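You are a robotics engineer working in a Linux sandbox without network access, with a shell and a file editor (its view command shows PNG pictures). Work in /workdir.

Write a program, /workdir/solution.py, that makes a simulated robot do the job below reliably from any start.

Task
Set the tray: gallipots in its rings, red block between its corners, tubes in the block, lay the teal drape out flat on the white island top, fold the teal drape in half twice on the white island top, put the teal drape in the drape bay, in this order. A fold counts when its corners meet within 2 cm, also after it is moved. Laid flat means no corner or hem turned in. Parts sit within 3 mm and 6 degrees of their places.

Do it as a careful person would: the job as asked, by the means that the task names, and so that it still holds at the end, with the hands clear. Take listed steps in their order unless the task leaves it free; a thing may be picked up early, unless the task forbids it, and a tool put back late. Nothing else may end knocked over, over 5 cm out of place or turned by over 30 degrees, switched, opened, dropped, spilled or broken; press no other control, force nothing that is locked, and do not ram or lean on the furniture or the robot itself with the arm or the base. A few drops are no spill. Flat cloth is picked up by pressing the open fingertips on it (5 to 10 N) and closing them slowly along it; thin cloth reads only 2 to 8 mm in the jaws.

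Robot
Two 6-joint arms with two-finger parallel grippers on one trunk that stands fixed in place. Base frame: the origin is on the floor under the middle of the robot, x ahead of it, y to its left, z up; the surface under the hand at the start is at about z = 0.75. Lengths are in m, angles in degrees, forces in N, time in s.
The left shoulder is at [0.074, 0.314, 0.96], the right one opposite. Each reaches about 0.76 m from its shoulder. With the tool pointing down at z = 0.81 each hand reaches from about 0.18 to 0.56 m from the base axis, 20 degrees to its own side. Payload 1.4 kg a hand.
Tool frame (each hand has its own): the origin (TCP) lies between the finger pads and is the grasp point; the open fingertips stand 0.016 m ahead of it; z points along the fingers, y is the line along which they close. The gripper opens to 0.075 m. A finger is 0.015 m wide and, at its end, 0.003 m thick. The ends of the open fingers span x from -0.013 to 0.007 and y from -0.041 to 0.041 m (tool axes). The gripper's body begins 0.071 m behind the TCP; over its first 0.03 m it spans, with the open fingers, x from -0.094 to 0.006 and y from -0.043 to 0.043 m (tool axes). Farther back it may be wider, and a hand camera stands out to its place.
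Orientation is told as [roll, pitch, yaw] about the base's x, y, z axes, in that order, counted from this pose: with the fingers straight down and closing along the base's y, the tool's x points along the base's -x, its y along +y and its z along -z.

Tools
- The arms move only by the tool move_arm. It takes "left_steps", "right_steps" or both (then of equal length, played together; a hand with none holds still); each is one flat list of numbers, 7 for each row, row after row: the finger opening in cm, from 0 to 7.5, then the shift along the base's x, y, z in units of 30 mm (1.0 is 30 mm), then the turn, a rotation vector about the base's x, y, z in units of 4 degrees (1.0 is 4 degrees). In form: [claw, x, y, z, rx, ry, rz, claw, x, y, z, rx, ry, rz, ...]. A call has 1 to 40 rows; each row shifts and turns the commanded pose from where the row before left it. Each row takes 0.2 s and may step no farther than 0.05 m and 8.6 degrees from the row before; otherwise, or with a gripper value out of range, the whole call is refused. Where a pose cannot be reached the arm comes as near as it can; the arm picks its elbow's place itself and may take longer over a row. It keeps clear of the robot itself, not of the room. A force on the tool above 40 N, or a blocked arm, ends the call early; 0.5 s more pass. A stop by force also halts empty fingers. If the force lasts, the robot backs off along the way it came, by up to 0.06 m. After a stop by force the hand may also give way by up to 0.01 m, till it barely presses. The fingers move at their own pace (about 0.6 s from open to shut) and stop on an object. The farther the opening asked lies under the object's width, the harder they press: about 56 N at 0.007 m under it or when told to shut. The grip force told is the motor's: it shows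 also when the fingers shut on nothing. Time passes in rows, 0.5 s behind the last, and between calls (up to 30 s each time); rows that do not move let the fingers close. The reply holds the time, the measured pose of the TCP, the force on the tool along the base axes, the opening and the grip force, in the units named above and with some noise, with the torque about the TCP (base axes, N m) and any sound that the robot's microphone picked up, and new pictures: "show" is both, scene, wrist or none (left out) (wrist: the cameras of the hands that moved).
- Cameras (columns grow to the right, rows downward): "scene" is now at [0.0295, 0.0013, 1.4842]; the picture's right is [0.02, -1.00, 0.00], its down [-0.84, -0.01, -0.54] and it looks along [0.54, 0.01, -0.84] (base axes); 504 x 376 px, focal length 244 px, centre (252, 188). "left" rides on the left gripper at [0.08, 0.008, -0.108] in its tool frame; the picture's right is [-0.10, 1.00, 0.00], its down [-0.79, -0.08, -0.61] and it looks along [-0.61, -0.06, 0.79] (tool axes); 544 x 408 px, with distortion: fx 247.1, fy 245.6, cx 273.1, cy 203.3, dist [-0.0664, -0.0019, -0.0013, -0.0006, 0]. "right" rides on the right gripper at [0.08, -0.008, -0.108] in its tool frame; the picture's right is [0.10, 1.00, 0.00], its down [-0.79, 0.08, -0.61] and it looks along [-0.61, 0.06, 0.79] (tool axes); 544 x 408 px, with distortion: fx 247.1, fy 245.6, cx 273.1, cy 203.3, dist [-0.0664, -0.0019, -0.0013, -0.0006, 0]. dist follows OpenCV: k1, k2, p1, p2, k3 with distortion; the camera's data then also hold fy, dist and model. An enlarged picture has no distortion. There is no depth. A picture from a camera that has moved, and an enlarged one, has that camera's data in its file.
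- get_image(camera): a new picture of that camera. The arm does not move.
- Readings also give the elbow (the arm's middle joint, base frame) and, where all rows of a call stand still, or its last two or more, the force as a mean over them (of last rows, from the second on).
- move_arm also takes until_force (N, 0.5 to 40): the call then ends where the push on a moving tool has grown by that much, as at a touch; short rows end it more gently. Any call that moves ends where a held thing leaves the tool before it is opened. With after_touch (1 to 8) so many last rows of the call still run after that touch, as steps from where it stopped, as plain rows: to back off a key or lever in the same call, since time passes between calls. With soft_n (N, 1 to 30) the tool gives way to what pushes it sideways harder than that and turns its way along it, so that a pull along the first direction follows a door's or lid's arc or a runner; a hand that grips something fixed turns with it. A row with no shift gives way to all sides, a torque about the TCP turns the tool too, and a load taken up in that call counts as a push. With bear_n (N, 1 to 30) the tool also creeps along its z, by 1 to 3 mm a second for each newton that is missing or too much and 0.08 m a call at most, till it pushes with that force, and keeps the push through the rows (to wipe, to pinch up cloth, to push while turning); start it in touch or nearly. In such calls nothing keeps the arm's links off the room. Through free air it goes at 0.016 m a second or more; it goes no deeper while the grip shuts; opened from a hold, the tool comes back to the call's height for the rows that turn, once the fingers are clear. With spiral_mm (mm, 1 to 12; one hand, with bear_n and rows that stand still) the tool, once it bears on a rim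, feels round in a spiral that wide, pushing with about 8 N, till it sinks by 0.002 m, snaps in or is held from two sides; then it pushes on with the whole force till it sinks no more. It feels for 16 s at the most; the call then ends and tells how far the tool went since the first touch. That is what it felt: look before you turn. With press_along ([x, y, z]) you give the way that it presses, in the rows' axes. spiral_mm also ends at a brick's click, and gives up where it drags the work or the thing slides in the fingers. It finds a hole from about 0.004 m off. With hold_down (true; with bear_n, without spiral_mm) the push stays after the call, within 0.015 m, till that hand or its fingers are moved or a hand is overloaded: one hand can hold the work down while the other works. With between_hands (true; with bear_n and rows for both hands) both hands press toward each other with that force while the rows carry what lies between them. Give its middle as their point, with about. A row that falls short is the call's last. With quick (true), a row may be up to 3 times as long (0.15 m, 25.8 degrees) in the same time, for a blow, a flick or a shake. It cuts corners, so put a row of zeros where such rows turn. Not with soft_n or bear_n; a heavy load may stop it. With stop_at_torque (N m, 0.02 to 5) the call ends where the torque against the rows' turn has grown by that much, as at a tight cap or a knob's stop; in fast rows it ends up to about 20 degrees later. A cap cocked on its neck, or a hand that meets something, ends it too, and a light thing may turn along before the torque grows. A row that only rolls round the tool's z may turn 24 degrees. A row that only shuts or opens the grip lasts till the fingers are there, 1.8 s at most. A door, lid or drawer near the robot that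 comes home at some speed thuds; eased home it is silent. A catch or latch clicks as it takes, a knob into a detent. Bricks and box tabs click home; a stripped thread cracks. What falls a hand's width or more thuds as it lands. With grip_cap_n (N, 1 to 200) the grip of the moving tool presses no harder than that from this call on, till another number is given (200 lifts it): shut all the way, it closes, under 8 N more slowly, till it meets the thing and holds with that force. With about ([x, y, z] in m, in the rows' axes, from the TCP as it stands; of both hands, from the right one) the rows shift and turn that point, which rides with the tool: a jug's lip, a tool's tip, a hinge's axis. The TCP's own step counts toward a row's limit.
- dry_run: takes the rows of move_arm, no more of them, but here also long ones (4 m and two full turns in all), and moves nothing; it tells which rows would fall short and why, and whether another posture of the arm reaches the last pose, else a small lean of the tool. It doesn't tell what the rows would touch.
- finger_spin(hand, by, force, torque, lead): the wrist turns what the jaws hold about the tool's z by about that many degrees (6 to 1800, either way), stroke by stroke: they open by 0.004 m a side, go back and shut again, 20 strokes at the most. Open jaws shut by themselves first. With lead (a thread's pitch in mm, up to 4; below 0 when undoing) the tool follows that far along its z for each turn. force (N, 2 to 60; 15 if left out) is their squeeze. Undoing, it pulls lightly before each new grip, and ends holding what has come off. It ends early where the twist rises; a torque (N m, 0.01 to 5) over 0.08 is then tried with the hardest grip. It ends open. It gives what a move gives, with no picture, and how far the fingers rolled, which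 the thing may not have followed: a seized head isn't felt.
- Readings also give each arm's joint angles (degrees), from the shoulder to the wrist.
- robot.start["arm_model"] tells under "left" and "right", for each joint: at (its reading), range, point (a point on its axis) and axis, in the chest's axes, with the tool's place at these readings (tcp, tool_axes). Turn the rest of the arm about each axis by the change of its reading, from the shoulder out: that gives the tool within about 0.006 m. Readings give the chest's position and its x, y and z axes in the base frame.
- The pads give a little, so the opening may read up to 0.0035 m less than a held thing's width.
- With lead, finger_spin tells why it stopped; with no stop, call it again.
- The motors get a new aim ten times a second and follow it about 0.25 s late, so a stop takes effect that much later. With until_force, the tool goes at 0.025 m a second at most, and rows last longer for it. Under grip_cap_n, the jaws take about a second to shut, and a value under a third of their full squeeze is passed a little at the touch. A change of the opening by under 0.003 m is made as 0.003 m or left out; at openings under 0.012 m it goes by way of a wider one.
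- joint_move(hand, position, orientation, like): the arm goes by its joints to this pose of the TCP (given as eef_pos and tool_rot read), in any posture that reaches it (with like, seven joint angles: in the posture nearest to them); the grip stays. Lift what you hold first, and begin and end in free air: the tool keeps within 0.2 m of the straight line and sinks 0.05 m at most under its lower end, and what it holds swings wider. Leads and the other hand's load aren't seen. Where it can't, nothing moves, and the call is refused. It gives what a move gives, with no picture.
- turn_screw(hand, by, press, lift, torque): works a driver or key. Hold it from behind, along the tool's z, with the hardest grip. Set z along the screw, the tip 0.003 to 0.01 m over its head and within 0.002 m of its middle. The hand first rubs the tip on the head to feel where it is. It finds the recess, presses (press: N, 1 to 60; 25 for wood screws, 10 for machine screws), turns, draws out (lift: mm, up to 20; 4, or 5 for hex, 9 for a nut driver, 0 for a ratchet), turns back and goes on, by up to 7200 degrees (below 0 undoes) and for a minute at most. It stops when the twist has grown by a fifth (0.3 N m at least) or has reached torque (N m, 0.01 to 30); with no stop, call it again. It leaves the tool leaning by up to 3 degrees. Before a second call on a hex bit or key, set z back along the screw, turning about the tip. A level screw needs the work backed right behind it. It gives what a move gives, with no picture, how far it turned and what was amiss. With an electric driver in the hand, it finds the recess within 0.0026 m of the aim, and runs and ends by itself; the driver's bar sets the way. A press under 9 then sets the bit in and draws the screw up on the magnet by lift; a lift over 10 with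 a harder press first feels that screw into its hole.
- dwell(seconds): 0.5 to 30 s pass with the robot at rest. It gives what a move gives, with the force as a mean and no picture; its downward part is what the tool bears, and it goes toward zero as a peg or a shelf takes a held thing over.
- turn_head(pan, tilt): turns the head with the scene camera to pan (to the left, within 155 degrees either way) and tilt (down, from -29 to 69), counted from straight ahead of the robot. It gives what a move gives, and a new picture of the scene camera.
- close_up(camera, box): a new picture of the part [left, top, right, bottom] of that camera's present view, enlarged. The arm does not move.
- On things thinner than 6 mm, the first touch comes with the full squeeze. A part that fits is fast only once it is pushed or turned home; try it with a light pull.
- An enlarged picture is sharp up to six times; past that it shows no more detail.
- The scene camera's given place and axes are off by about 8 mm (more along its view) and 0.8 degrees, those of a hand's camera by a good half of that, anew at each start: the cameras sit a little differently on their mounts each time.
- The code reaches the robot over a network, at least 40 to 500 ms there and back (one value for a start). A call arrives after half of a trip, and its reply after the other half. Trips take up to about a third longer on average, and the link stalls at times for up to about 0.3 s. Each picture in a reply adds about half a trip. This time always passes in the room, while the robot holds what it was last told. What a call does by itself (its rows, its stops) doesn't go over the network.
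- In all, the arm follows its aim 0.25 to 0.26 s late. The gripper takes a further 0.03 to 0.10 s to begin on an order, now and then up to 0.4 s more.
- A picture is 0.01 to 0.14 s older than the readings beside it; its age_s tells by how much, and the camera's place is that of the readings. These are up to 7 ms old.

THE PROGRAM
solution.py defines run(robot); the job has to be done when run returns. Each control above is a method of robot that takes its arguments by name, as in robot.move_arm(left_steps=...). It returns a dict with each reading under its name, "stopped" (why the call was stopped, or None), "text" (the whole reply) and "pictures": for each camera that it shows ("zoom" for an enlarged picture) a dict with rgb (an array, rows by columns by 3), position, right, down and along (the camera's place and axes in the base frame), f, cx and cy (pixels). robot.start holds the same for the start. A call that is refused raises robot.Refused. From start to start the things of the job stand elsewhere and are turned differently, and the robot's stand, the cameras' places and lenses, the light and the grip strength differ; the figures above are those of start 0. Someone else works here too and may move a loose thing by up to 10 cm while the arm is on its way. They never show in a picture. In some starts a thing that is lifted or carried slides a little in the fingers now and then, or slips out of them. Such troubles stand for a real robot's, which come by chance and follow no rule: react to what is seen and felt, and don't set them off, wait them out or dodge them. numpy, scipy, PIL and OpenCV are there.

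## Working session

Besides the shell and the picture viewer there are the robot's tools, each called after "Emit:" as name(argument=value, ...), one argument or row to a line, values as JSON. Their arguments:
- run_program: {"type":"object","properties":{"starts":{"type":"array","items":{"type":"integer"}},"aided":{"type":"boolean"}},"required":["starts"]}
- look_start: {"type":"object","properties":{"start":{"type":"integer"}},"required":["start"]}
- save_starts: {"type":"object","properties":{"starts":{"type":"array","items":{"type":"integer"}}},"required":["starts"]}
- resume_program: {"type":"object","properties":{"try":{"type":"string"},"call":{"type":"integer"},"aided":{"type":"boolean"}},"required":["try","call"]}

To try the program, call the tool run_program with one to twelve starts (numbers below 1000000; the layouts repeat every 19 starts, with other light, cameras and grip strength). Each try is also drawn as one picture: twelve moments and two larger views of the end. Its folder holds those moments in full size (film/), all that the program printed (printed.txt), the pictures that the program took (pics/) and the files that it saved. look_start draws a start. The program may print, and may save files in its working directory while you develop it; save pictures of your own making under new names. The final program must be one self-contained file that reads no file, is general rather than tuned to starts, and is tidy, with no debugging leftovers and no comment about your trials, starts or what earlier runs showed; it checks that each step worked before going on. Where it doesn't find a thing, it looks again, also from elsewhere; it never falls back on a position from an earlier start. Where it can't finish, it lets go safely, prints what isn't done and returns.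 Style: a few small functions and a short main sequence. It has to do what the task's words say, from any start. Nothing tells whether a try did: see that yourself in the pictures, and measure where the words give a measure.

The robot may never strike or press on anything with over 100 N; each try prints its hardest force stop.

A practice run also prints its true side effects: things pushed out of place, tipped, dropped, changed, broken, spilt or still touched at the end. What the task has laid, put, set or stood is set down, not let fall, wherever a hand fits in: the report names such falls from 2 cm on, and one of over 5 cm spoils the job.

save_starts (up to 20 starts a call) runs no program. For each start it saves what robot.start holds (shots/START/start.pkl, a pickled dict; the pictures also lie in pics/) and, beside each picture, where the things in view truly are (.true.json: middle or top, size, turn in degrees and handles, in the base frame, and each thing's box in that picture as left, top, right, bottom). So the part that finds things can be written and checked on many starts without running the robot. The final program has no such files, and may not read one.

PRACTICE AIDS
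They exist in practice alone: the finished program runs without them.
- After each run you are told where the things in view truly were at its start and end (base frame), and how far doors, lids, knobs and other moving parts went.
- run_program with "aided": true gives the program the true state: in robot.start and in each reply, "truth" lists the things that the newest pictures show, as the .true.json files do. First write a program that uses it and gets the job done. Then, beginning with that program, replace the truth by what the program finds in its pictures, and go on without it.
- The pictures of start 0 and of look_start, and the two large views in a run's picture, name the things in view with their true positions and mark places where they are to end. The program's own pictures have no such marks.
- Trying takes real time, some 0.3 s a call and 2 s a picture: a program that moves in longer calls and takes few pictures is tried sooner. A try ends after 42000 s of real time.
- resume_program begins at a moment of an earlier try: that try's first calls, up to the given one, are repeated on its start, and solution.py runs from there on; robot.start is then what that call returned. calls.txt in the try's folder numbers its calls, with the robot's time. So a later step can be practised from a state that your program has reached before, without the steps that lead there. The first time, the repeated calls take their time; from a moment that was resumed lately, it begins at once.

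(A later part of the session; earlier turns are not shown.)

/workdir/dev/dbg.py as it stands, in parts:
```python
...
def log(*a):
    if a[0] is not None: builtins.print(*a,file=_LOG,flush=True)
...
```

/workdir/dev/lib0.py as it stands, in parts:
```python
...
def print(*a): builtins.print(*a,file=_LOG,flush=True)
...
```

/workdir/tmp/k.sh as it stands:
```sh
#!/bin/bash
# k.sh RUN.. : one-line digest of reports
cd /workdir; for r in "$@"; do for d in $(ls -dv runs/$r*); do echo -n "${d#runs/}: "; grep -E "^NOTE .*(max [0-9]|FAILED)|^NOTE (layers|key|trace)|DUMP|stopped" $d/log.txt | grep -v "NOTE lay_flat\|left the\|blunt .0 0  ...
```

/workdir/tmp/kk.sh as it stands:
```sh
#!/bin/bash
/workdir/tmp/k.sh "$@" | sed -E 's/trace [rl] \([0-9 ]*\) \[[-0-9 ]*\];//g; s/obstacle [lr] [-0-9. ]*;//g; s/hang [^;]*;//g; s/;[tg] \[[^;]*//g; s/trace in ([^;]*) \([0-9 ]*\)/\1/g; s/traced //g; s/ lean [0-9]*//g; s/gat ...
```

Emit:
run_program(
  starts=[82,116,110,114,117,119,120,121,122,123,124,125],
  aided=true,
)

```text
start 82: the program ran to its end; ended at 445 s after 258 calls; force stops 0; side effects: none; picture: runs/131_start82/film.png
truly, at the start (base frame, m): steel gallipot middle [0.335, 0.45, 0.765], turned -66.0 degrees; steel gallipot middle [0.407, 0.444, 0.765], turned -100.0 degrees; red tube block middle [0.478, 0.443, 0.764], turned -91.0 degrees; flushing tube middle [0.542, 0.437, 0.794], turned -93.0 degrees; flushing tube middle [0.586, 0.435, 0.794], turned -93.0 degrees; teal drape middle [0.432, -0.176, 0.756], its own corners [[0.348, -0.021, 0.751], [0.283, -0.368, 0.751], [0.497, -0.309, 0.751], [0.562, 0.022, 0.751]], 48% lying open; white island top top [0.525, -0.115, 0.75], turned -90.0 degrees; drape bay top [0.536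, 0.23, 0.754], turned -90.0 degrees; transfer tray middle [0.478, 0.23, 0.76], turned -90.0 degrees; island labels drawer middle [0.41, 0.165, 0.617], slid to 0.0 (shut 0.0, open 0.361); white tube stand middle [0.564, 0.436, 0.763], turned -93.0 degrees
truly, at the end (base frame, m): steel gallipot middle [0.335, 0.45, 0.765], turned -66.0 degrees; steel gallipot middle [0.407, 0.444, 0.765], turned -100.0 degrees; red tube block middle [0.478, 0.443, 0.764], turned -91.0 degrees; flushing tube middle [0.542, 0.437, 0.794], turned -93.0 degrees; flushing tube middle [0.586, 0.435, 0.794], turned -93.0 degrees; teal drape middle [0.54, 0.245, 0.761], its own corners [[0.628, 0.148, 0.757], [0.633, 0.158, 0.758], [0.62, 0.141, 0.757], [0.628, 0.148, 0.755]], 25% lying open; white island top top [0.525, -0.115, 0.75], turned -90.0 degrees; drape bay top [0.536, 0.23, 0.754], turned -90.0 degrees; yellow carry incubator lid middle [0.379, -0.855, 0.913], turned to -0.0 degrees (shut 0.0, open 95.0); island denuding drawer middle [0.41, -0.445, 0.617], slid to 0.0 (shut 0.0, open 0.361); yellow carry incubator middle [0.39, -0.855, 0.838], turned 90.0 degrees; white tube stand middle [0.564, 0.436, 0.763], turned -93.0 degrees
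truly, parts that move: island labels drawer slides from 0 (shut) to 361 (open) mm: 0 at the start, 0 to 0 on the way, 0 at the end; yellow carry incubator lid turns from 0 (shut) to 95 (open) degrees: -0 at the start, -0 to -0 on the way, -0 at the end; island denuding drawer slides from 0 (shut) to 361 (open) mm: 0 at the start, 0 to 0 on the way, 0 at the end; island tissue drawer slides from 0 (shut) to 361 (open) mm: 0 at the start, 0 to 0 on the way, 0 at the end; island blocks drawer slides from 0 (shut) to 361 (open) mm: 0 at the start, 0 to 0 on the way, 0 at the end; island fourth cable flap turns from 0 (shut) to 95 (open) degrees: -0 at the start, -0 to -0 on the way, -0 at the end; island third cable flap turns from 0 (shut) to 95 (open) degrees: -0 at the start, -0 to -0 on the way, -0 at the end

start 116: the program ran to its end; ended at 553 s after 278 calls; force stops 0; side effects: none; picture: runs/131_start116/film.png
truly, at the start (base frame, m): steel gallipot middle [0.286, 0.352, 0.765], turned -104.0 degrees; steel gallipot middle [0.37, 0.327, 0.765], turned -84.0 degrees; red tube block middle [0.484, 0.326, 0.764], turned -111.0 degrees; flushing tube middle [0.573, 0.314, 0.794], turned -62.0 degrees; flushing tube middle [0.612, 0.335, 0.794], turned -62.0 degrees; teal drape middle [0.353, -0.274, 0.756], its own corners [[0.236, -0.142, 0.751], [0.249, -0.494, 0.751], [0.446, -0.39, 0.751], [0.435, -0.053, 0.751]], 48% lying open; white island top top [0.475, -0.215, 0.75], turned -90.0 degrees; drape bay top [0.486, 0.13, 0.754], turned -90.0 degrees; transfer tray middle [0.428, 0.13, 0.76], turned -90.0 degrees; island labels drawer middle [0.36, 0.065, 0.617], slid to 0.0 (shut 0.0, open 0.361)
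truly, at the end (base frame, m): steel gallipot middle [0.286, 0.352, 0.765], turned -104.0 degrees; steel gallipot middle [0.37, 0.327, 0.765], turned -84.0 degrees; red tube block middle [0.484, 0.326, 0.764], turned -111.0 degrees; flushing tube middle [0.573, 0.314, 0.794], turned -62.0 degrees; flushing tube middle [0.612, 0.335, 0.794], turned -62.0 degrees; teal drape middle [0.485, 0.138, 0.76], its own corners [[0.569, 0.041, 0.756], [0.568, 0.031, 0.757], [0.561, 0.03, 0.759], [0.57, 0.042, 0.755]], 25% lying open; white island top top [0.475, -0.215, 0.75], turned -90.0 degrees; drape bay top [0.486, 0.13, 0.754], turned -90.0 degrees; island denuding drawer middle [0.36, -0.545, 0.617], slid to 0.0 (shut 0.0, open 0.361)
truly, parts that move: island labels drawer slides from 0 (shut) to 361 (open) mm: 0 at the start, 0 to 0 on the way, 0 at the end; island denuding drawer slides from 0 (shut) to 361 (open) mm: 0 at the start, 0 to 0 on the way, 0 at the end; yellow carry incubator lid turns from 0 (shut) to 95 (open) degrees: -0 at the start, -0 to -0 on the way, -0 at the end; island tissue drawer slides from 0 (shut) to 361 (open) mm: 0 at the start, 0 to 0 on the way, 0 at the end; island blocks drawer slides from 0 (shut) to 361 (open) mm: 0 at the start, 0 to 0 on the way, 0 at the end; island fourth cable flap turns from 0 (shut) to 95 (open) degrees: -0 at the start, -0 to -0 on the way, -0 at the end; island third cable flap turns from 0 (shut) to 95 (open) degrees: -0 at the start, -0 to -0 on the way, -0 at the end

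start 110: the program ran to its end; ended at 464 s after 260 calls; force stops 0; side effects: none; picture: runs/131_start110/film.png
truly, at the start (base frame, m): steel gallipot middle [0.284, 0.257, 0.765], turned -91.0 degrees; steel gallipot middle [0.36, 0.287, 0.765], turned 32.0 degrees; red tube block middle [0.437, 0.266, 0.764], turned -104.0 degrees; flushing tube middle [0.498, 0.283, 0.794], turned -99.0 degrees; flushing tube middle [0.542, 0.276, 0.794], turned -99.0 degrees; teal drape middle [0.414, -0.339, 0.756], its own corners [[0.265, -0.245, 0.751], [0.379, -0.579, 0.751], [0.537, -0.422, 0.751], [0.43, -0.102, 0.751]], 48% lying open; white island top top [0.475, -0.265, 0.75], turned -90.0 degrees; drape bay top [0.486, 0.08, 0.754], turned -90.0 degrees; transfer tray middle [0.428, 0.08, 0.76], turned -90.0 degrees; island labels drawer middle [0.36, 0.015, 0.617], slid to 0.0 (shut 0.0, open 0.361); white tube stand middle [0.52, 0.279, 0.763], turned -99.0 degrees
truly, at the end (base frame, m): steel gallipot middle [0.284, 0.257, 0.765], turned -91.0 degrees; steel gallipot middle [0.36, 0.287, 0.765], turned 32.0 degrees; red tube block middle [0.437, 0.266, 0.764], turned -104.0 degrees; flushing tube middle [0.498, 0.283, 0.794], turned -99.0 degrees; flushing tube middle [0.542, 0.276, 0.794], turned -99.0 degrees; teal drape middle [0.482, 0.079, 0.76], its own corners [[0.56, -0.022, 0.757], [0.562, -0.035, 0.755], [0.548, -0.031, 0.76], [0.558, -0.021, 0.755]], 26% lying open; white island top top [0.475, -0.265, 0.75], turned -90.0 degrees; drape bay top [0.486, 0.08, 0.754], turned -90.0 degrees; island denuding drawer middle [0.36, -0.595, 0.617], slid to 0.0 (shut 0.0, open 0.361)
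truly, parts that move: island labels drawer slides from 0 (shut) to 361 (open) mm: 0 at the start, 0 to 0 on the way, 0 at the end; island denuding drawer slides from 0 (shut) to 361 (open) mm: 0 at the start, 0 to 0 on the way, 0 at the end; island blocks drawer slides from 0 (shut) to 361 (open) mm: 0 at the start, 0 to 0 on the way, 0 at the end; island third cable flap turns from 0 (shut) to 95 (open) degrees: -0 at the start, -0 to -0 on the way, -0 at the end; island fourth cable flap turns from 0 (shut) to 95 (open) degrees: -0 at the start, -0 to -0 on the way, -0 at the end

start 114: the program ran to its end; ended at 455 s after 264 calls; force stops 0; side effects: none; picture: runs/131_start114/film.png
truly, at the start (base frame, m): steel gallipot middle [0.287, 0.375, 0.765], turned -32.0 degrees; steel gallipot middle [0.36, 0.375, 0.765], turned -90.0 degrees; red tube block middle [0.425, 0.362, 0.764], turned -100.0 degrees; flushing tube middle [0.519, 0.37, 0.794], turned -107.0 degrees; flushing tube middle [0.561, 0.357, 0.794], turned -107.0 degrees; teal drape middle [0.434, -0.245, 0.756], its own corners [[0.354, -0.088, 0.751], [0.28, -0.433, 0.751], [0.496, -0.38, 0.751], [0.569, -0.05, 0.751]], 48% lying open; white island top top [0.475, -0.165, 0.75], turned -90.0 degrees; drape bay top [0.486, 0.18, 0.754], turned -90.0 degrees; transfer tray middle [0.428, 0.18, 0.76], turned -90.0 degrees; island labels drawer middle [0.36, 0.115, 0.617], slid to 0.0 (shut 0.0, open 0.361); white tube stand middle [0.54, 0.363, 0.763], turned -107.0 degrees
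truly, at the end (base frame, m): steel gallipot middle [0.287, 0.375, 0.765], turned -32.0 degrees; steel gallipot middle [0.36, 0.375, 0.765], turned -90.0 degrees; red tube block middle [0.425, 0.362, 0.764], turned -100.0 degrees; flushing tube middle [0.519, 0.37, 0.794], turned -107.0 degrees; flushing tube middle [0.561, 0.357, 0.794], turned -107.0 degrees; teal drape middle [0.478, 0.195, 0.76], its own corners [[0.555, 0.092, 0.756], [0.554, 0.086, 0.758], [0.546, 0.085, 0.76], [0.553, 0.091, 0.755]], 25% lying open; white island top top [0.475, -0.165, 0.75], turned -90.0 degrees; drape bay top [0.486, 0.18, 0.754], turned -90.0 degrees; island denuding drawer middle [0.36, -0.495, 0.617], slid to 0.0 (shut 0.0, open 0.361); yellow carry incubator lid middle [0.329, -0.905, 0.913], turned to -0.0 degrees (shut 0.0, open 95.0); yellow carry incubator middle [0.34, -0.905, 0.838], turned 90.0 degrees; white tube stand middle [0.54, 0.363, 0.763], turned -107.0 degrees
truly, parts that move: island labels drawer slides from 0 (shut) to 361 (open) mm: 0 at the start, 0 to 0 on the way, 0 at the end; island denuding drawer slides from 0 (shut) to 361 (open) mm: 0 at the start, 0 to 0 on the way, 0 at the end; yellow carry incubator lid turns from 0 (shut) to 95 (open) degrees: -0 at the start, -0 to -0 on the way, -0 at the end; island tissue drawer slides from 0 (shut) to 361 (open) mm: 0 at the start, 0 to 0 on the way, 0 at the end; island fourth cable flap turns from 0 (shut) to 95 (open) degrees: -0 at the start, -0 to -0 on the way, -0 at the end; island blocks drawer slides from 0 (shut) to 361 (open) mm: 0 at the start, 0 to 0 on the way, 0 at the end; island third cable flap turns from 0 (shut) to 95 (open) degrees: -0 at the start, -0 to -0 on the way,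 -0 at the end; yellow carry incubator power switch turns from -11 (shut) to 11 (open) degrees: -11 at the start, -11 to -11 on the way, -11 at the end

start 117: the program ran to its end; ended at 460 s after 268 calls; force stops 0; side effects: none; picture: runs/131_start117/film.png
truly, at the start (base frame, m): steel gallipot middle [0.314, 0.423, 0.765], turned 122.0 degrees; steel gallipot middle [0.399, 0.449, 0.765], turned -63.0 degrees; red tube block middle [0.531, 0.421, 0.764], turned -99.0 degrees; flushing tube middle [0.629, 0.447, 0.794], turned -86.0 degrees; flushing tube middle [0.673, 0.45, 0.794], turned -86.0 degrees; teal drape middle [0.429, -0.178, 0.756], its own corners [[0.363, -0.015, 0.751], [0.259, -0.352, 0.751], [0.479, -0.318, 0.751], [0.58, 0.004, 0.751]], 47% lying open; white island top top [0.525, -0.115, 0.75], turned -90.0 degrees; drape bay top [0.536, 0.23, 0.754], turned -90.0 degrees; transfer tray middle [0.478, 0.23, 0.76], turned -90.0 degrees; island labels drawer middle [0.41, 0.165, 0.617], slid to 0.0 (shut 0.0, open 0.361)
truly, at the end (base frame, m): steel gallipot middle [0.314, 0.423, 0.765], turned 122.0 degrees; steel gallipot middle [0.399, 0.449, 0.765], turned -63.0 degrees; red tube block middle [0.531, 0.421, 0.764], turned -99.0 degrees; flushing tube middle [0.629, 0.447, 0.794], turned -86.0 degrees; flushing tube middle [0.673, 0.45, 0.794], turned -86.0 degrees; teal drape middle [0.528, 0.248, 0.761], its own corners [[0.611, 0.151, 0.757], [0.603, 0.14, 0.756], [0.604, 0.145, 0.759], [0.608, 0.143, 0.755]], 23% lying open; white island top top [0.525, -0.115, 0.75], turned -90.0 degrees; drape bay top [0.536, 0.23, 0.754], turned -90.0 degrees; yellow carry incubator lid middle [0.379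, -0.855, 0.913], turned to -0.0 degrees (shut 0.0, open 95.0); yellow carry incubator middle [0.39, -0.855, 0.838], turned 90.0 degrees; island denuding drawer middle [0.41, -0.445, 0.617], slid to 0.0 (shut 0.0, open 0.361); transfer tray middle [0.478, 0.23, 0.76], turned -90.0 degrees; yellow carry incubator power switch middle [0.522, -0.793, 0.807], turned to -11.0 degrees (shut -11.0, open 11.0); yellow carry incubator latch middle [0.497, -0.855, 0.933], turned to 0.0 degrees (shut 0.0, open 90.0)
truly, parts that move: island labels drawer slides from 0 (shut) to 361 (open) mm: 0 at the start, 0 to 0 on the way, 0 at the end; yellow carry incubator lid turns from 0 (shut) to 95 (open) degrees: -0 at the start, -0 to -0 on the way, -0 at the end; island denuding drawer slides from 0 (shut) to 361 (open) mm: 0 at the start, 0 to 0 on the way, 0 at the end; island tissue drawer slides from 0 (shut) to 361 (open) mm: 0 at the start, 0 to 0 on the way, 0 at the end; island blocks drawer slides from 0 (shut) to 361 (open) mm: 0 at the start, 0 to 0 on the way, 0 at the end; yellow carry incubator latch turns from 0 (shut) to 90 (open) degrees: 0 at the start, 0 to 0 on the way, 0 at the end; yellow carry incubator power switch turns from -11 (shut) to 11 (open) degrees: -11 at the start, -11 to -11 on the way, -11 at the end; island fourth cable flap turns from 0 (shut) to 95 (open) degrees: -0 at the start, -0 to -0 on the way, -0 at the end

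start 119: the program ran to its end; ended at 441 s after 256 calls; force stops 0; side effects: none; picture: runs/131_start119/film.png
truly, at the start (base frame, m): steel gallipot middle [0.297, 0.436, 0.765], turned -108.0 degrees; steel gallipot middle [0.391, 0.409, 0.765], turned -100.0 degrees; red tube block middle [0.505, 0.425, 0.764], turned -90.0 degrees; flushing tube middle [0.578, 0.427, 0.794], turned -68.0 degrees; flushing tube middle [0.619, 0.443, 0.794], turned -68.0 degrees; teal drape middle [0.461, -0.187, 0.756], its own corners [[0.399, -0.021, 0.751], [0.286, -0.355, 0.751], [0.508, -0.327, 0.751], [0.617, -0.009, 0.751]], 48% lying open; white island top top [0.525, -0.115, 0.75], turned -90.0 degrees; drape bay top [0.536, 0.23, 0.754], turned -90.0 degrees; transfer tray middle [0.478, 0.23, 0.76], turned -90.0 degrees
truly, at the end (base frame, m): steel gallipot middle [0.297, 0.436, 0.765], turned -108.0 degrees; steel gallipot middle [0.391, 0.409, 0.765], turned -100.0 degrees; red tube block middle [0.505, 0.425, 0.764], turned -90.0 degrees; flushing tube middle [0.578, 0.427, 0.794], turned -68.0 degrees; flushing tube middle [0.619, 0.443, 0.794], turned -68.0 degrees; teal drape middle [0.532, 0.237, 0.76], its own corners [[0.608, 0.129, 0.757], [0.609, 0.134, 0.758], [0.599, 0.133, 0.76], [0.607, 0.129, 0.755]], 25% lying open; white island top top [0.525, -0.115, 0.75], turned -90.0 degrees; drape bay top [0.536, 0.23, 0.754], turned -90.0 degrees; yellow carry incubator lid middle [0.379, -0.855, 0.913], turned to -0.0 degrees (shut 0.0, open 95.0); island denuding drawer middle [0.41, -0.445, 0.617], slid to 0.0 (shut 0.0, open 0.361); yellow carry incubator middle [0.39, -0.855, 0.838], turned 90.0 degrees
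truly, parts that move: yellow carry incubator lid turns from 0 (shut) to 95 (open) degrees: -0 at the start, -0 to -0 on the way, -0 at the end; island denuding drawer slides from 0 (shut) to 361 (open) mm: 0 at the start, 0 to 0 on the way, 0 at the end; island labels drawer slides from 0 (shut) to 361 (open) mm: 0 at the start, 0 to 0 on the way, 0 at the end; island tissue drawer slides from 0 (shut) to 361 (open) mm: 0 at the start, 0 to 0 on the way, 0 at the end; island fourth cable flap turns from 0 (shut) to 95 (open) degrees: -0 at the start, -0 to -0 on the way, -0 at the end; island blocks drawer slides from 0 (shut) to 361 (open) mm: 0 at the start, 0 to 0 on the way, 0 at the end; island third cable flap turns from 0 (shut) to 95 (open) degrees: -0 at the start, -0 to -0 on the way, -0 at the end

start 120: the program ran to its end; ended at 476 s after 258 calls; force stops 0; side effects: none; picture: runs/131_start120/film.png
truly, at the start (base frame, m): steel gallipot middle [0.335, 0.45, 0.765], turned -66.0 degrees; steel gallipot middle [0.407, 0.444, 0.765], turned -100.0 degrees; red tube block middle [0.478, 0.443, 0.764], turned -91.0 degrees; flushing tube middle [0.542, 0.437, 0.794], turned -93.0 degrees; flushing tube middle [0.586, 0.435, 0.794], turned -93.0 degrees; teal drape middle [0.432, -0.176, 0.756], its own corners [[0.348, -0.021, 0.751], [0.283, -0.368, 0.751], [0.497, -0.309, 0.751], [0.562, 0.022, 0.751]], 48% lying open; white island top top [0.525, -0.115, 0.75], turned -90.0 degrees; drape bay top [0.536, 0.23, 0.754], turned -90.0 degrees; transfer tray middle [0.478, 0.23, 0.76], turned -90.0 degrees; island labels drawer middle [0.41, 0.165, 0.617], slid to 0.0 (shut 0.0, open 0.361)
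truly, at the end (base frame, m): steel gallipot middle [0.335, 0.45, 0.765], turned -66.0 degrees; steel gallipot middle [0.407, 0.444, 0.765], turned -100.0 degrees; red tube block middle [0.478, 0.443, 0.764], turned -91.0 degrees; flushing tube middle [0.542, 0.437, 0.794], turned -93.0 degrees; flushing tube middle [0.586, 0.435, 0.794], turned -93.0 degrees; teal drape middle [0.537, 0.235, 0.76], its own corners [[0.621, 0.135, 0.756], [0.618, 0.128, 0.757], [0.607, 0.128, 0.76], [0.622, 0.14, 0.755]], 25% lying open; white island top top [0.525, -0.115, 0.75], turned -90.0 degrees; drape bay top [0.536, 0.23, 0.754], turned -90.0 degrees; yellow carry incubator lid middle [0.379, -0.855, 0.913], turned to -0.0 degrees (shut 0.0, open 95.0); island denuding drawer middle [0.41, -0.445, 0.617], slid to 0.0 (shut 0.0, open 0.361); yellow carry incubator middle [0.39, -0.855, 0.838], turned 90.0 degrees; white tube stand middle [0.564, 0.436, 0.763], turned -93.0 degrees
truly, parts that move: island labels drawer slides from 0 (shut) to 361 (open) mm: 0 at the start, 0 to 0 on the way, 0 at the end; island denuding drawer slides from 0 (shut) to 361 (open) mm: 0 at the start, 0 to 0 on the way, 0 at the end; yellow carry incubator lid turns from 0 (shut) to 95 (open) degrees: -0 at the start, -0 to -0 on the way, -0 at the end; island tissue drawer slides from 0 (shut) to 361 (open) mm: 0 at the start, 0 to 0 on the way, 0 at the end; island blocks drawer slides from 0 (shut) to 361 (open) mm: 0 at the start, 0 to 0 on the way, 0 at the end; island fourth cable flap turns from 0 (shut) to 95 (open) degrees: -0 at the start, -0 to -0 on the way, -0 at the end; island third cable flap turns from 0 (shut) to 95 (open) degrees: -0 at the start, -0 to -0 on the way, -0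 at the end

start 121: the program ran to its end; ended at 444 s after 248 calls; force stops 0; side effects: none; picture: runs/131_start121/film.png
truly, at the start (base frame, m): steel gallipot middle [0.292, 0.447, 0.765], turned -98.0 degrees; steel gallipot middle [0.354, 0.402, 0.765], turned -90.0 degrees; red tube block middle [0.469, 0.431, 0.764], turned -92.0 degrees; flushing tube middle [0.595, 0.449, 0.794], turned -102.0 degrees; flushing tube middle [0.638, 0.44, 0.794], turned -102.0 degrees; teal drape middle [0.428, -0.198, 0.756], its own corners [[0.322, -0.057, 0.751], [0.308, -0.41, 0.751], [0.512, -0.32, 0.751], [0.527, 0.017, 0.751]], 47% lying open; white island top top [0.525, -0.115, 0.75], turned -90.0 degrees; drape bay top [0.536, 0.23, 0.754], turned -90.0 degrees; transfer tray middle [0.478, 0.23, 0.76], turned -90.0 degrees; island labels drawer middle [0.41, 0.165, 0.617], slid to 0.0 (shut 0.0, open 0.361)
truly, at the end (base frame, m): steel gallipot middle [0.292, 0.447, 0.765], turned -98.0 degrees; steel gallipot middle [0.354, 0.402, 0.765], turned -90.0 degrees; red tube block middle [0.469, 0.431, 0.764], turned -92.0 degrees; flushing tube middle [0.595, 0.449, 0.794], turned -102.0 degrees; flushing tube middle [0.638, 0.44, 0.794], turned -102.0 degrees; teal drape middle [0.533, 0.241, 0.76], its own corners [[0.619, 0.144, 0.757], [0.622, 0.141, 0.758], [0.612, 0.138, 0.761], [0.616, 0.144, 0.755]], 26% lying open; white island top top [0.525, -0.115, 0.75], turned -90.0 degrees; drape bay top [0.536, 0.23, 0.754], turned -90.0 degrees; yellow carry incubator lid middle [0.379, -0.855, 0.913], turned to -0.0 degrees (shut 0.0, open 95.0); island denuding drawer middle [0.41, -0.445, 0.617], slid to 0.0 (shut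 0.0, open 0.361); yellow carry incubator middle [0.39, -0.855, 0.838], turned 90.0 degrees; yellow carry incubator power switch middle [0.522, -0.793, 0.807], turned to -11.0 degrees (shut -11.0, open 11.0)
truly, parts that move: island labels drawer slides from 0 (shut) to 361 (open) mm: 0 at the start, 0 to 0 on the way, 0 at the end; yellow carry incubator lid turns from 0 (shut) to 95 (open) degrees: -0 at the start, -0 to -0 on the way, -0 at the end; island denuding drawer slides from 0 (shut) to 361 (open) mm: 0 at the start, 0 to 0 on the way, 0 at the end; island tissue drawer slides from 0 (shut) to 361 (open) mm: 0 at the start, 0 to 0 on the way, 0 at the end; island blocks drawer slides from 0 (shut) to 361 (open) mm: 0 at the start, 0 to 0 on the way, 0 at the end; island fourth cable flap turns from 0 (shut) to 95 (open) degrees: -0 at the start, -0 to -0 on the way, -0 at the end; island third cable flap turns from 0 (shut) to 95 (open) degrees: -0 at the start, -0 to -0 on the way, -0 at the end; yellow carry incubator power switch turns from -11 (shut) to 11 (open) degrees: -11 at the start, -11 to -11 on the way, -11 at the end

start 122: the program ran to its end; ended at 485 s after 257 calls; force stops 0; side effects: none; picture: runs/131_start122/film.png
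truly, at the start (base frame, m): steel gallipot middle [0.248, 0.361, 0.765], turned -91.0 degrees; steel gallipot middle [0.371, 0.371, 0.765], turned -70.0 degrees; red tube block middle [0.494, 0.393, 0.764], turned -120.0 degrees; flushing tube middle [0.58, 0.377, 0.794], turned -67.0 degrees; flushing tube middle [0.621, 0.395, 0.794], turned -67.0 degrees; teal drape middle [0.418, -0.247, 0.756], its own corners [[0.322, -0.099, 0.751], [0.283, -0.45, 0.751], [0.492, -0.375, 0.751], [0.533, -0.041, 0.751]], 48% lying open; white island top top [0.475, -0.165, 0.75], turned -90.0 degrees; drape bay top [0.486, 0.18, 0.754], turned -90.0 degrees; transfer tray middle [0.428, 0.18, 0.76], turned -90.0 degrees; island labels drawer middle [0.36, 0.115, 0.617], slid to 0.0 (shut 0.0, open 0.361); white tube stand middle [0.6, 0.386, 0.763], turned -67.0 degrees
truly, at the end (base frame, m): steel gallipot middle [0.248, 0.361, 0.765], turned -91.0 degrees; steel gallipot middle [0.371, 0.371, 0.765], turned -70.0 degrees; red tube block middle [0.494, 0.393, 0.764], turned -120.0 degrees; flushing tube middle [0.58, 0.377, 0.794], turned -67.0 degrees; flushing tube middle [0.621, 0.395, 0.794], turned -67.0 degrees; teal drape middle [0.483, 0.18, 0.76], its own corners [[0.559, 0.078, 0.757], [0.558, 0.067, 0.755], [0.549, 0.066, 0.759], [0.558, 0.078, 0.755]], 26% lying open; white island top top [0.475, -0.165, 0.75], turned -90.0 degrees; drape bay top [0.486, 0.18, 0.754], turned -90.0 degrees; island denuding drawer middle [0.36, -0.495, 0.617], slid to 0.0 (shut 0.0, open 0.361); yellow carry incubator lid middle [0.329, -0.905, 0.913], turned to -0.0 degrees (shut 0.0, open 95.0); yellow carry incubator middle [0.34, -0.905, 0.838], turned 90.0 degrees
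truly, parts that move: island labels drawer slides from 0 (shut) to 361 (open) mm: 0 at the start, 0 to 0 on the way, 0 at the end; island denuding drawer slides from 0 (shut) to 361 (open) mm: 0 at the start, 0 to 0 on the way, 0 at the end; yellow carry incubator lid turns from 0 (shut) to 95 (open) degrees: -0 at the start, -0 to -0 on the way, -0 at the end; island tissue drawer slides from 0 (shut) to 361 (open) mm: 0 at the start, 0 to 0 on the way, 0 at the end; island blocks drawer slides from 0 (shut) to 361 (open) mm: 0 at the start, 0 to 0 on the way, 0 at the end; island fourth cable flap turns from 0 (shut) to 95 (open) degrees: -0 at the start, -0 to -0 on the way, -0 at the end; island third cable flap turns from 0 (shut) to 95 (open) degrees: -0 at the start, -0 to -0 on the way, -0 at the end

start 123: the program ran to its end; ended at 550 s after 303 calls; force stops 0; side effects: none; picture: runs/131_start123/film.png
truly, at the start (base frame, m): steel gallipot middle [0.295, 0.306, 0.765], turned -78.0 degrees; steel gallipot middle [0.361, 0.283, 0.765], turned -91.0 degrees; red tube block middle [0.435, 0.279, 0.764], turned -99.0 degrees; flushing tube middle [0.529, 0.255, 0.794], turned -75.0 degrees; flushing tube middle [0.571, 0.266, 0.794], turned -75.0 degrees; teal drape middle [0.462, -0.344, 0.756], its own corners [[0.314, -0.248, 0.751], [0.423, -0.584, 0.751], [0.583, -0.43, 0.751], [0.482, -0.108, 0.751]], 48% lying open; white island top top [0.475, -0.265, 0.75], turned -90.0 degrees; drape bay top [0.486, 0.08, 0.754], turned -90.0 degrees; transfer tray middle [0.428, 0.08, 0.76], turned -90.0 degrees; island labels drawer middle [0.36, 0.015, 0.617], slid to 0.0 (shut 0.0, open 0.361); white tube stand middle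 [0.55, 0.261, 0.763], turned -75.0 degrees
truly, at the end (base frame, m): steel gallipot middle [0.295, 0.306, 0.765], turned -78.0 degrees; steel gallipot middle [0.361, 0.283, 0.765], turned -91.0 degrees; red tube block middle [0.435, 0.279, 0.764], turned -99.0 degrees; flushing tube middle [0.529, 0.255, 0.794], turned -75.0 degrees; flushing tube middle [0.571, 0.266, 0.794], turned -75.0 degrees; teal drape middle [0.488, 0.096, 0.759], its own corners [[0.581, 0.004, 0.757], [0.58, 0.003, 0.758], [0.573, -0.001, 0.76], [0.581, 0.006, 0.755]], 26% lying open; white island top top [0.475, -0.265, 0.75], turned -90.0 degrees; drape bay top [0.486, 0.08, 0.754], turned -90.0 degrees; island denuding drawer middle [0.36, -0.595, 0.617], slid to 0.0 (shut 0.0, open 0.361)
truly, parts that move: island labels drawer slides from 0 (shut) to 361 (open) mm: 0 at the start, 0 to 0 on the way, 0 at the end; island denuding drawer slides from 0 (shut) to 361 (open) mm: 0 at the start, 0 to 0 on the way, 0 at the end; island tissue drawer slides from 0 (shut) to 361 (open) mm: 0 at the start, 0 to 0 on the way, 0 at the end; island third cable flap turns from 0 (shut) to 95 (open) degrees: -0 at the start, -0 to -0 on the way, -0 at the end; island blocks drawer slides from 0 (shut) to 361 (open) mm: 0 at the start, 0 to 0 on the way, 0 at the end; yellow carry incubator latch turns from 0 (shut) to 90 (open) degrees: 0 at the start, 0 to 0 on the way, 0 at the end; island fourth cable flap turns from 0 (shut) to 95 (open) degrees: -0 at the start, -0 to -0 on the way, -0 at the end

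start 124: the program ran to its end; ended at 438 s after 247 calls; force stops 0; side effects: none; picture: runs/131_start124/film.png
truly, at the start (base frame, m): steel gallipot middle [0.323, 0.312, 0.765], turned 144.0 degrees; steel gallipot middle [0.421, 0.3, 0.765], turned -82.0 degrees; red tube block middle [0.497, 0.337, 0.764], turned -100.0 degrees; flushing tube middle [0.571, 0.342, 0.794], turned -99.0 degrees; flushing tube middle [0.615, 0.335, 0.794], turned -99.0 degrees; teal drape middle [0.485, -0.261, 0.756], its own corners [[0.338, -0.164, 0.751], [0.444, -0.501, 0.751], [0.605, -0.347, 0.751], [0.507, -0.026, 0.751]], 47% lying open; white island top top [0.525, -0.215, 0.75], turned -90.0 degrees; drape bay top [0.536, 0.13, 0.754], turned -90.0 degrees; transfer tray middle [0.478, 0.13, 0.76], turned -90.0 degrees; island labels drawer middle [0.41, 0.065, 0.617], slid to 0.0 (shut 0.0, open 0.361); white tube stand middle [0.593, 0.339, 0.763], turned -99.0 degrees
truly, at the end (base frame, m): steel gallipot middle [0.323, 0.312, 0.765], turned 144.0 degrees; steel gallipot middle [0.421, 0.3, 0.765], turned -82.0 degrees; red tube block middle [0.497, 0.337, 0.764], turned -100.0 degrees; flushing tube middle [0.571, 0.342, 0.794], turned -99.0 degrees; flushing tube middle [0.615, 0.335, 0.794], turned -99.0 degrees; teal drape middle [0.54, 0.14, 0.76], its own corners [[0.623, 0.033, 0.757], [0.629, 0.047, 0.758], [0.62, 0.043, 0.76], [0.62, 0.036, 0.755]], 25% lying open; white island top top [0.525, -0.215, 0.75], turned -90.0 degrees; drape bay top [0.536, 0.13, 0.754], turned -90.0 degrees; island denuding drawer middle [0.41, -0.545, 0.617], slid to 0.0 (shut 0.0, open 0.361)
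truly, parts that move: island labels drawer slides from 0 (shut) to 361 (open) mm: 0 at the start, 0 to 0 on the way, 0 at the end; island denuding drawer slides from 0 (shut) to 361 (open) mm: 0 at the start, 0 to 0 on the way, 0 at the end; island tissue drawer slides from 0 (shut) to 361 (open) mm: 0 at the start, 0 to 0 on the way, 0 at the end; island blocks drawer slides from 0 (shut) to 361 (open) mm: 0 at the start, 0 to 0 on the way, 0 at the end; island third cable flap turns from 0 (shut) to 95 (open) degrees: -0 at the start, -0 to -0 on the way, -0 at the end; island fourth cable flap turns from 0 (shut) to 95 (open) degrees: -0 at the start, -0 to -0 on the way, -0 at the end

start 125: the program ran to its end; ended at 512 s after 252 calls; force stops 0; side effects: none; picture: runs/131_start125/film.png
truly, at the start (base frame, m): steel gallipot middle [0.26, 0.421, 0.765], turned 161.0 degrees; steel gallipot middle [0.35, 0.411, 0.765], turned -94.0 degrees; red tube block middle [0.465, 0.419, 0.764], turned 109.0 degrees; flushing tube middle [0.581, 0.422, 0.794], turned -111.0 degrees; flushing tube middle [0.623, 0.407, 0.794], turned -111.0 degrees; teal drape middle [0.469, -0.171, 0.756], its own corners [[0.376, -0.021, 0.751], [0.332, -0.371, 0.751], [0.543, -0.3, 0.751], [0.587, 0.035, 0.751]], 47% lying open; white island top top [0.475, -0.115, 0.75], turned -90.0 degrees; drape bay top [0.486, 0.23, 0.754], turned -90.0 degrees; transfer tray middle [0.428, 0.23, 0.76], turned -90.0 degrees; island labels drawer middle [0.36, 0.165, 0.617], slid to 0.0 (shut 0.0, open 0.361)
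truly, at the end (base frame, m): steel gallipot middle [0.26, 0.421, 0.765], turned 161.0 degrees; steel gallipot middle [0.35, 0.411, 0.765], turned -94.0 degrees; red tube block middle [0.465, 0.419, 0.764], turned 109.0 degrees; flushing tube middle [0.581, 0.422, 0.794], turned -111.0 degrees; flushing tube middle [0.623, 0.407, 0.794], turned -111.0 degrees; teal drape middle [0.487, 0.241, 0.76], its own corners [[0.573, 0.142, 0.757], [0.575, 0.145, 0.758], [0.566, 0.138, 0.76], [0.573, 0.142, 0.755]], 25% lying open; white island top top [0.475, -0.115, 0.75], turned -90.0 degrees; drape bay top [0.486, 0.23, 0.754], turned -90.0 degrees; yellow carry incubator lid middle [0.329, -0.855, 0.913], turned to -0.0 degrees (shut 0.0, open 95.0); island denuding drawer middle [0.36, -0.445, 0.617], slid to 0.0 (shut 0.0, open 0.361); yellow carry incubator middle [0.34, -0.855, 0.838], turned 90.0 degrees; yellow carry incubator power switch middle [0.472, -0.793, 0.807], turned to -11.0 degrees (shut -11.0, open 11.0); yellow carry incubator latch middle [0.447, -0.855, 0.933], turned to 0.0 degrees (shut 0.0, open 90.0); transfer tray middle [0.428, 0.23, 0.76], turned -90.0 degrees
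truly, parts that move: island labels drawer slides from 0 (shut) to 361 (open) mm: 0 at the start, 0 to 0 on the way, 0 at the end; island denuding drawer slides from 0 (shut) to 361 (open) mm: 0 at the start, 0 to 0 on the way, 0 at the end; yellow carry incubator lid turns from 0 (shut) to 95 (open) degrees: -0 at the start, -0 to -0 on the way, -0 at the end; yellow carry incubator latch turns from 0 (shut) to 90 (open) degrees: 0 at the start, 0 to 0 on the way, 0 at the end; island tissue drawer slides from 0 (shut) to 361 (open) mm: 0 at the start, 0 to 0 on the way, 0 at the end; island fourth cable flap turns from 0 (shut) to 95 (open) degrees: -0 at the start, -0 to -0 on the way, -0 at the end; yellow carry incubator power switch turns from -11 (shut) to 11 (open) degrees: -11 at the start, -11 to -11 on the way, -11 at the end; island blocks drawer slides from 0 (shut) to 361 (open) mm: 0 at the start, 0 to 0 on the way, 0 at the end
```

```bash
cd /workdir && tmp/kk.sh 131; python3 tmp/t25.py r 131
```

```text
131_82: V 1;@21;@56;fold_once [-7 -1 19,6 7 10] max 20;@90;turned [-1 6 19,6 -6 10] max 19;@102;G 28 [ 8. 13.];[185 27 26];hem 3;r 22;[150 56 42];hem 2;l 22;home [4 -2 -1];home [2 -1 1];fold_again [0 -4 2,7 6 3,-2 -8 3] max 16;@208;p [0 -4 2,7 6 3,-4 -9 3] max 18;s [0 -4 2,6 6 3,-4 -9 3] max 18;G 28 [15. 13.];h [1 -4 2,6 5 3,-4 -10 3] max 18;c [1 0 2,6 10 3,-8 -8 2] max 22;bay [-88 -87,104 138];b [0 0 2,5 10 3,-8 -7 2] max 21;stow [0 0 2,5 10 3,-8 -7 2] max 21;@258;
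131_110: V 1;@21;@60;fold_once [-8 1 18,7 8 12] max 19;@96;turned [2 1 12,6 -7 12] max 15;@108;G 29 [ 9. 11.];[172 45 26];hem 7;r 25;[150 54 42];hem 12;l 25;home [6 -1 -1];home [-1 0 0];fold_again [2 -3 2,4 -14 0,-4 -11 5] max 14;@210;p [2 -3 2,4 -15 0,-5 -13 4] max 15;s [2 -3 2,5 -15 0,-4 -13 4] max 15;G 36 [13. 14.];h [2 -3 2,4 -16 0,-5 -13 4] max 16;c [2 -1 1,4 -13 0,-10 -9 5] max 15;bay [-106 -113,105 111];b [2 -1 2,4 -14 0,-10 -10 5] max 15;stow [2 -1 2,4 -14 0,-10 -10 5] max 15;@260;
131_114: V 1;@21;@54;lip 120;[-55 -29 36,3 7 14] max 71;fold_once [2 1 8,4 7 14] max 16;@98;turned [1 -3 8,7 -3 14] max 15;@110;G 3 [11. 13.];[178 46 26];hem 6;r 26;[144 40 42];hem 28;clearance 0.021;clearance 0.026;l 22;home [8 1 -2];home [2 -1 0];fold_again [2 -3 2,4 -10 3,2 -8 5] max 11;@212;p [2 -3 2,3 -11 3,-4 -10 5] max 11;s [2 -3 2,3 -11 3,-3 -10 5] max 11;G 41 [15. 14.];h [2 -3 2,2 -10 3,-5 -9 5] max 11;c [2 1 1,1 -5 3,-6 -6 5] max 11;bay [-111 -93,104 137];b [2 1 1,1 -5 3,-7 -6 5] max 12;stow [2 1 1,1 -5 3,-7 -6 5] max 12;@264;
131_116: V 1;@21;@60;lip 216;[-63 -28 31,10 14 12] max 75;fold_once [-12 -9 19,10 13 12] max 24;@108;turned [-6 8 18,12 -11 12] max 20;@120;G 24 [12. 10.];[167 36 26];hem 1;r 24;[154 55 42];hem 2;l 24;home [9 -1 -1];home [1 0 0];fold_again [-1 -2 1,-1 -14 0,-5 -15 3] max 16;@228;p [-1 -2 1,-2 -13 0,-7 -14 3] max 15;s [-1 -3 1,-2 -14 0,-7 -15 3] max 16;G 51 [13. 13.];h [-1 -3 1,-2 -14 1,-8 -16 4] max 18;c [-1 -2 1,-2 -11 3,-9 -13 4] max 16;bay [-96 -98,102 120];b [-1 -1 1,-2 -11 2,-9 -12 4] max 15;stow [-1 -1 1,-2 -11 2,-9 -12 4] max 15;@278;
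131_117: V 1;@25;@63;fold_once [-16 0 21,-4 11 19] max 26;@98;turned [-1 16 21,11 5 19] max 26;@110;G 24 [ 7. 10.];[161 54 26];hem -10;r 24;[153 37 42];hem 9;l 24;home [13 -4 -2];home [7 -3 -1];home [5 -4 -1];fold_again [3 4 2,0 -10 0,-1 -6 3] max 14;@216;p [3 4 2,-1 -9 0,-2 -5 3] max 13;s [3 5 2,-1 -9 0,-2 -4 3] max 14;G 36 [13. 19.];h [3 6 1,-2 -8 0,-1 -3 3] max 14;c [3 8 2,-5 -3 1,-3 2 4] max 13;bay [-103 -87,91 138];b [3 8 2,-5 -3 1,-4 2 4] max 13;stow [3 8 2,-5 -3 1,-4 2 4] max 13;@268;
131_119: V 1;@21;@54;fold_once [-2 1 18,2 10 17] max 19;@89;turned [1 1 17,10 -2 17] max 19;@101;G 24 [11. 12.];[166 41 26];hem -5;r 24;[145 47 42];hem 10;l 24;home [4 0 -2];home [0 -2 -2];fold_again [2 -5 2,5 -5 3,0 -6 5] max 7;@205;p [2 -5 2,3 -3 3,-4 -4 5] max 7;s [2 -5 2,3 -2 3,-4 -4 5] max 7;G 33 [14. 14.];h [2 -5 2,2 -2 3,-7 -3 5] max 9;c [0 0 2,1 5 3,-9 4 5] max 11;bay [-107 -99,104 132];b [1 0 2,2 5 3,-8 4 5] max 10;stow [1 0 2,2 5 3,-8 4 5] max 10;@256;
131_120: V 1;@21;@52;fold_once [-5 -3 19,4 6 14] max 19;@93;turned [-3 4 18,6 -5 14] max 18;@105;G 4 [10. 12.];[173 31 26];hem 7;clearance 0.027;r 24;[152 56 42];hem 3;l 24;home [5 2 1];home [2 3 0];home [1 2 -1];fold_again [-1 -7 1,-2 -15 1,-8 -15 6] max 18;@210;p [-1 -8 1,-3 -15 0,-12 -15 5] max 19;s [-1 -7 1,-4 -15 0,-12 -15 5] max 19;G 32 [14. 13.];h [-1 -7 1,-4 -15 0,-13 -15 5] max 20;c [-2 -5 1,-4 -12 2,-15 -12 5] max 19;bay [-94 -100,111 119];b [-1 -5 1,-4 -12 2,-15 -12 5] max 19;stow [-1 -5 1,-4 -12 2,-15 -12 5] max 19;@258;
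131_121: V 1;@21;@49;fold_once [-10 1 17,11 12 9] max 19;@84;turned [2 7 18,10 -11 10] max 19;@96;G 29 [ 9. 16.];[175 40 26];hem 10;r 26;[153 47 42];hem 10;l 26;home [12 0 0];home [2 1 0];fold_again [3 -4 1,9 -8 4,4 -10 5] max 12;@196;p [3 -3 2,7 -7 3,1 -9 5] max 10;s [3 -4 2,7 -7 3,1 -9 5] max 10;G 35 [17. 12.];h [4 -4 2,7 -7 3,-1 -11 5] max 12;c [4 0 2,7 -3 3,-3 -6 6] max 10;bay [-99 -89,103 127];b [3 0 2,6 -3 3,-4 -6 6] max 10;stow [3 0 2,6 -3 3,-4 -6 6] max 10;@248;
131_122: V 1;@21;@54;fold_once [-12 -1 19,3 8 13] max 22;@89;turned [1 10 19,8 -3 13] max 21;@101;G 25 [13. 12.];[188 38 26];hem 5;r 25;[151 39 42];hem 18;clearance 0.024;l 24;home [6 4 -5];home [0 -4 1];home [-1 0 -1];fold_again [2 -2 2,2 -14 0,-3 -16 4] max 16;@205;p [2 -3 2,2 -15 0,-3 -17 5] max 17;s [1 -3 2,2 -15 0,-3 -17 4] max 17;G 38 [12. 10.];h [2 -3 2,2 -15 0,-4 -16 4] max 16;c [1 0 2,0 -11 1,-9 -12 4] max 15;bay [-107 -112,113 116];b [1 0 2,0 -11 0,-9 -12 4] max 15;stow [1 0 2,0 -11 0,-9 -12 4] max 15;@257;
131_123: V 1;@21;smooth 1;draw 33;smooth -1;draw 32;@101;fold_once [-4 -4 21,0 6 12] max 21;@138;turned [-2 4 20,6 -1 12] max 20;@150;G 24 [11. 15.];[174 42 26];hem -3;r 24;[158 41 42];hem 8;l 24;home [9 -5 -2];home [1 -1 0];fold_again [0 -5 2,1 -6 3,-3 -9 4] max 10;@254;p [0 -6 2,-1 -7 3,-5 -10 5] max 12;s [0 -6 2,0 -7 3,-5 -11 5] max 13;G 45 [15. 17.];h [0 -5 2,-1 -7 3,-5 -10 5] max 12;c [0 -2 2,-1 -3 3,-8 -7 5] max 11;bay [-85 -91,104 134];b [0 -2 2,-1 -3 3,-8 -7 5] max 11;stow [0 -2 2,-1 -3 3,-8 -7 5] max 11;@303;
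131_124: V 1;@21;@52;fold_once [-11 -1 21,6 10 12] max 23;@87;turned [1 8 20,9 -8 12] max 21;@99;G 25 [ 9. 13.];[168 44 26];hem -6;r 25;[152 51 42];hem 5;l 23;home [4 0 -1];home [1 -1 0];fold_again [0 5 20,-8 15 5,-5 18 6] max 20;@199;p [1 4 18,-6 13 5,-4 16 8] max 18;s [2 0 14,-5 13 4,-3 12 14] max 18;G 27 [17. 10.];h [2 -3 12,-4 12 4,-3 10 16] max 19;c [3 -3 2,10 11 3,0 8 5] max 15;bay [-87 -95,103 125];b [3 -3 2,9 11 3,0 7 5] max 15;stow [3 -3 2,9 11 3,0 7 5] max 15;@247;
131_125: V 1;@21;@52;fold_once [-15 -6 27,1 7 13] max 31;@87;turned [-3 12 25,7 -2 13] max 27;@99;G 25 [ 9. 12.];[177 39 26];hem -7;r 25;[149 48 42];hem 11;l 25;home [10 2 -1];home [-1 0 1];fold_again [2 -3 2,4 -2 3,1 -8 4] max 9;@201;p [2 -3 2,2 -1 3,-4 -8 5] max 10;s [2 -3 2,2 -1 3,-4 -8 5] max 10;G 28 [19. 12.];h [2 -3 2,3 -1 3,-4 -8 5] max 10;c [0 -1 2,2 3 3,-7 -5 5] max 12;bay [-92 -91,104 125];b [0 0 2,2 3 3,-7 -4 5] max 11;stow [0 0 2,2 3 3,-7 -4 5] max 11;@252;
131_110 G 29 [172,45,26](24,54) errz 0 -1 tip z -1 holder-tip 10,57,47 Lz [-0.19 -0.79 -0.58] dB,dC 0,0
131_114 G 3 [178,46,26](24,54) errz -1 -1 tip z 0 holder-tip 9,66,42 Lz [-0.18 -0.85 -0.49] dB,dC 0,0
131_116 G 24 [167,36,26](24,54) errz -2 0 tip z 0 holder-tip 9,67,47 Lz [-0.17 -0.8  -0.57] dB,dC 0,0
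131_123 G 24 [174,42,26](24,54) errz -2 0 tip z 1 holder-tip 16,56,46 Lz [-0.12 -0.81 -0.58] dB,dC 0,0
131_124 G 25 [168,44,26](24,54) errz 0 -1 tip z 0 holder-tip 19,62,45 Lz [-0.18 -0.8  -0.57] dB,dC 0,0
131_125 G 25 [177,39,26](24,54) errz 1 -1 tip z -1 holder-tip 15,66,46 Lz [-0.13 -0.86 -0.49] dB,dC 0,0
131_82 G 28 [185,27,26](24,54) errz 0 0 tip z 1 holder-tip 7,58,43 Lz [-0.14 -0.86 -0.49] dB,dC 0,0
131_117 G 24 [161,54,26](24,54) errz -3 -1 tip z 0 holder-tip 20,59,48 Lz [-0.07 -0.87 -0.49] dB,dC 1,1
131_119 G 24 [166,41,26](24,54) errz 0 0 tip z 1 holder-tip 18,61,45 Lz [-0.14 -0.86 -0.49] dB,dC 1,0
131_120 G 4 [173,31,26](24,54) errz -1 0 tip z 1 holder-tip 6,54,45 Lz [-0.14 -0.86 -0.49] dB,dC 1,0
131_121 G 29 [175,40,26](24,54) errz 5 -2 tip z -2 holder-tip 2,73,43 Lz [-0.16 -0.86 -0.49] dB,dC 0,1
131_122 G 25 [188,38,26](24,54) errz 7 -1 tip z -1 holder-tip 9,69,37 Lz [-0.18 -0.85 -0.49] dB,dC 0,1
```

```bash
cd /workdir && cp dev/p5_drape.py tmp/p5_131.py; python3 tmp/t22.py 131 | cut -c1-220; cat > tmp/t30.py <<'EOF'
import re,glob,sys,numpy as np
out={}
for r in sys.argv[1:]:
  for d in sorted(glob.glob(f'runs/{r}_*')):
    st='flat'
    for l in open(d+'/log.txt'):
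        if l.startswith('DUMP'): st={'lay_flat':'f1','turned':'strip','fold_once':'x','fold_again':'y'}.get(l.split()[1],st)
        m=re.match(r'NOTE size \[(.*)\] (\d+)',l)
        if m:
            out.setdefault(st,[]).append([*map(float,m[1].split()),int(m[2])])
            if st=='strip': st='f2'
for k,v in out.items():
    v=np.array(v); print(k,len(v),'mean',v.mean(0).round(),'sd',v.std(0).round(),'min',v.min(0),'max',v.max(0))
EOF
python3 tmp/t30.py 131 127 116 115 114 113
```

```text
12
fold A-D [ 2. -3.  2.] [1.4 3.4 5.1] C-D [-2.5 -8.5  4.5] [3.2 8.5 1. ] B-C [ 4.5  1.  -2. ] [3.  4.7 1.6] B-A [ 1.5 -5.5  0.5] [3.8 7.9 4.4]
press A-D [ 2. -3.  2.] [1.4 3.4 4.5] C-D [-4.  -9.5  5. ] [2.9 8.2 1.3] B-C [ 6.   1.  -2.5] [3.4 4.9 1.4] B-A [ 0.  -5.5  0. ] [3.4 7.8 3.8]
bay A-D [1. 0. 2.] [1.4 2.9 0.4] C-D [-8.  -6.5  5. ] [3.5 6.2 1. ] B-C [ 9.  1. -2.] [3.6 5.4 1.4] B-A [ 0.  -4.5  1. ] [3.6 8.5 1.3]
0.20771058492288197 [10.3 10.9 11.6 11.7 12.1 13.7 15.4 15.9 16.8 18.5 19.8 21.4]
[-2.2 -1.4 -2.1  3.2  4.6] 0.15564069427890062 [ 7.5  9.4 10.4 10.5 10.8 11.  11.6 12.6 14.8 16.1 19.8 22.1]
m [-1.  -7.2  2.2] [3.1 7.4 2.1] [-4.  -4.5  3. ] [2.9 6.6 0.8]
base (np.float64(0.87), np.float64(0.88))
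nostow (np.float64(0.84), np.float64(0.84))
my (np.float64(0.92), np.float64(0.92))
mx (np.float64(0.9), np.float64(0.91))
m (np.float64(0.92), np.float64(0.92))
by (np.float64(0.96), np.float64(0.97))
bx (np.float64(0.97), np.float64(0.98))
a (np.float64(0.89), np.float64(0.9))
mb (np.float64(1.0), np.float64(1.0))
mbx (np.float64(1.0), np.float64(1.0))
131 110 [ -1. -11.] [ -4.  -11.5] | 131 114 [ 2.  -7.5] [-4. -6.] | 131 116 [ -2.5 -13.5] [ -5. -11.] | 131 117 [ -2. -10.] [-6.  -4.5] | 131 119 [ 1.5 -3. ] [-3.5  4.5] | 131 120 [ -4.5 -11.5] [-9.  -9.5] | 131 121 [ 5.
flat 42 mean [ 0.  2.  1.  1. 12.] sd [ 1.  4.  1. 10.  5.] min [ -3.  -4.  -1. -34.   9.] max [ 3. 16.  4.  8. 33.]
f1 36 mean [ 8.  1. -1. -7.  7.] sd [3. 3. 3. 4. 2.] min [  2.  -3. -12. -14.   5.] max [13.  8.  5.  4. 12.]
strip 36 mean [-2. 10. -2.  4. 16.] sd [5. 6. 4. 4. 2.] min [-12.  -8. -14.  -3.  12.] max [ 6. 21.  6.  9. 20.]
f2 40 mean [ 3.  0. -7.  2. 14.] sd [ 6.  6.  8. 10.  4.] min [-30.  -9. -22. -23.   5.] max [ 9. 14. 20. 17. 25.]
```

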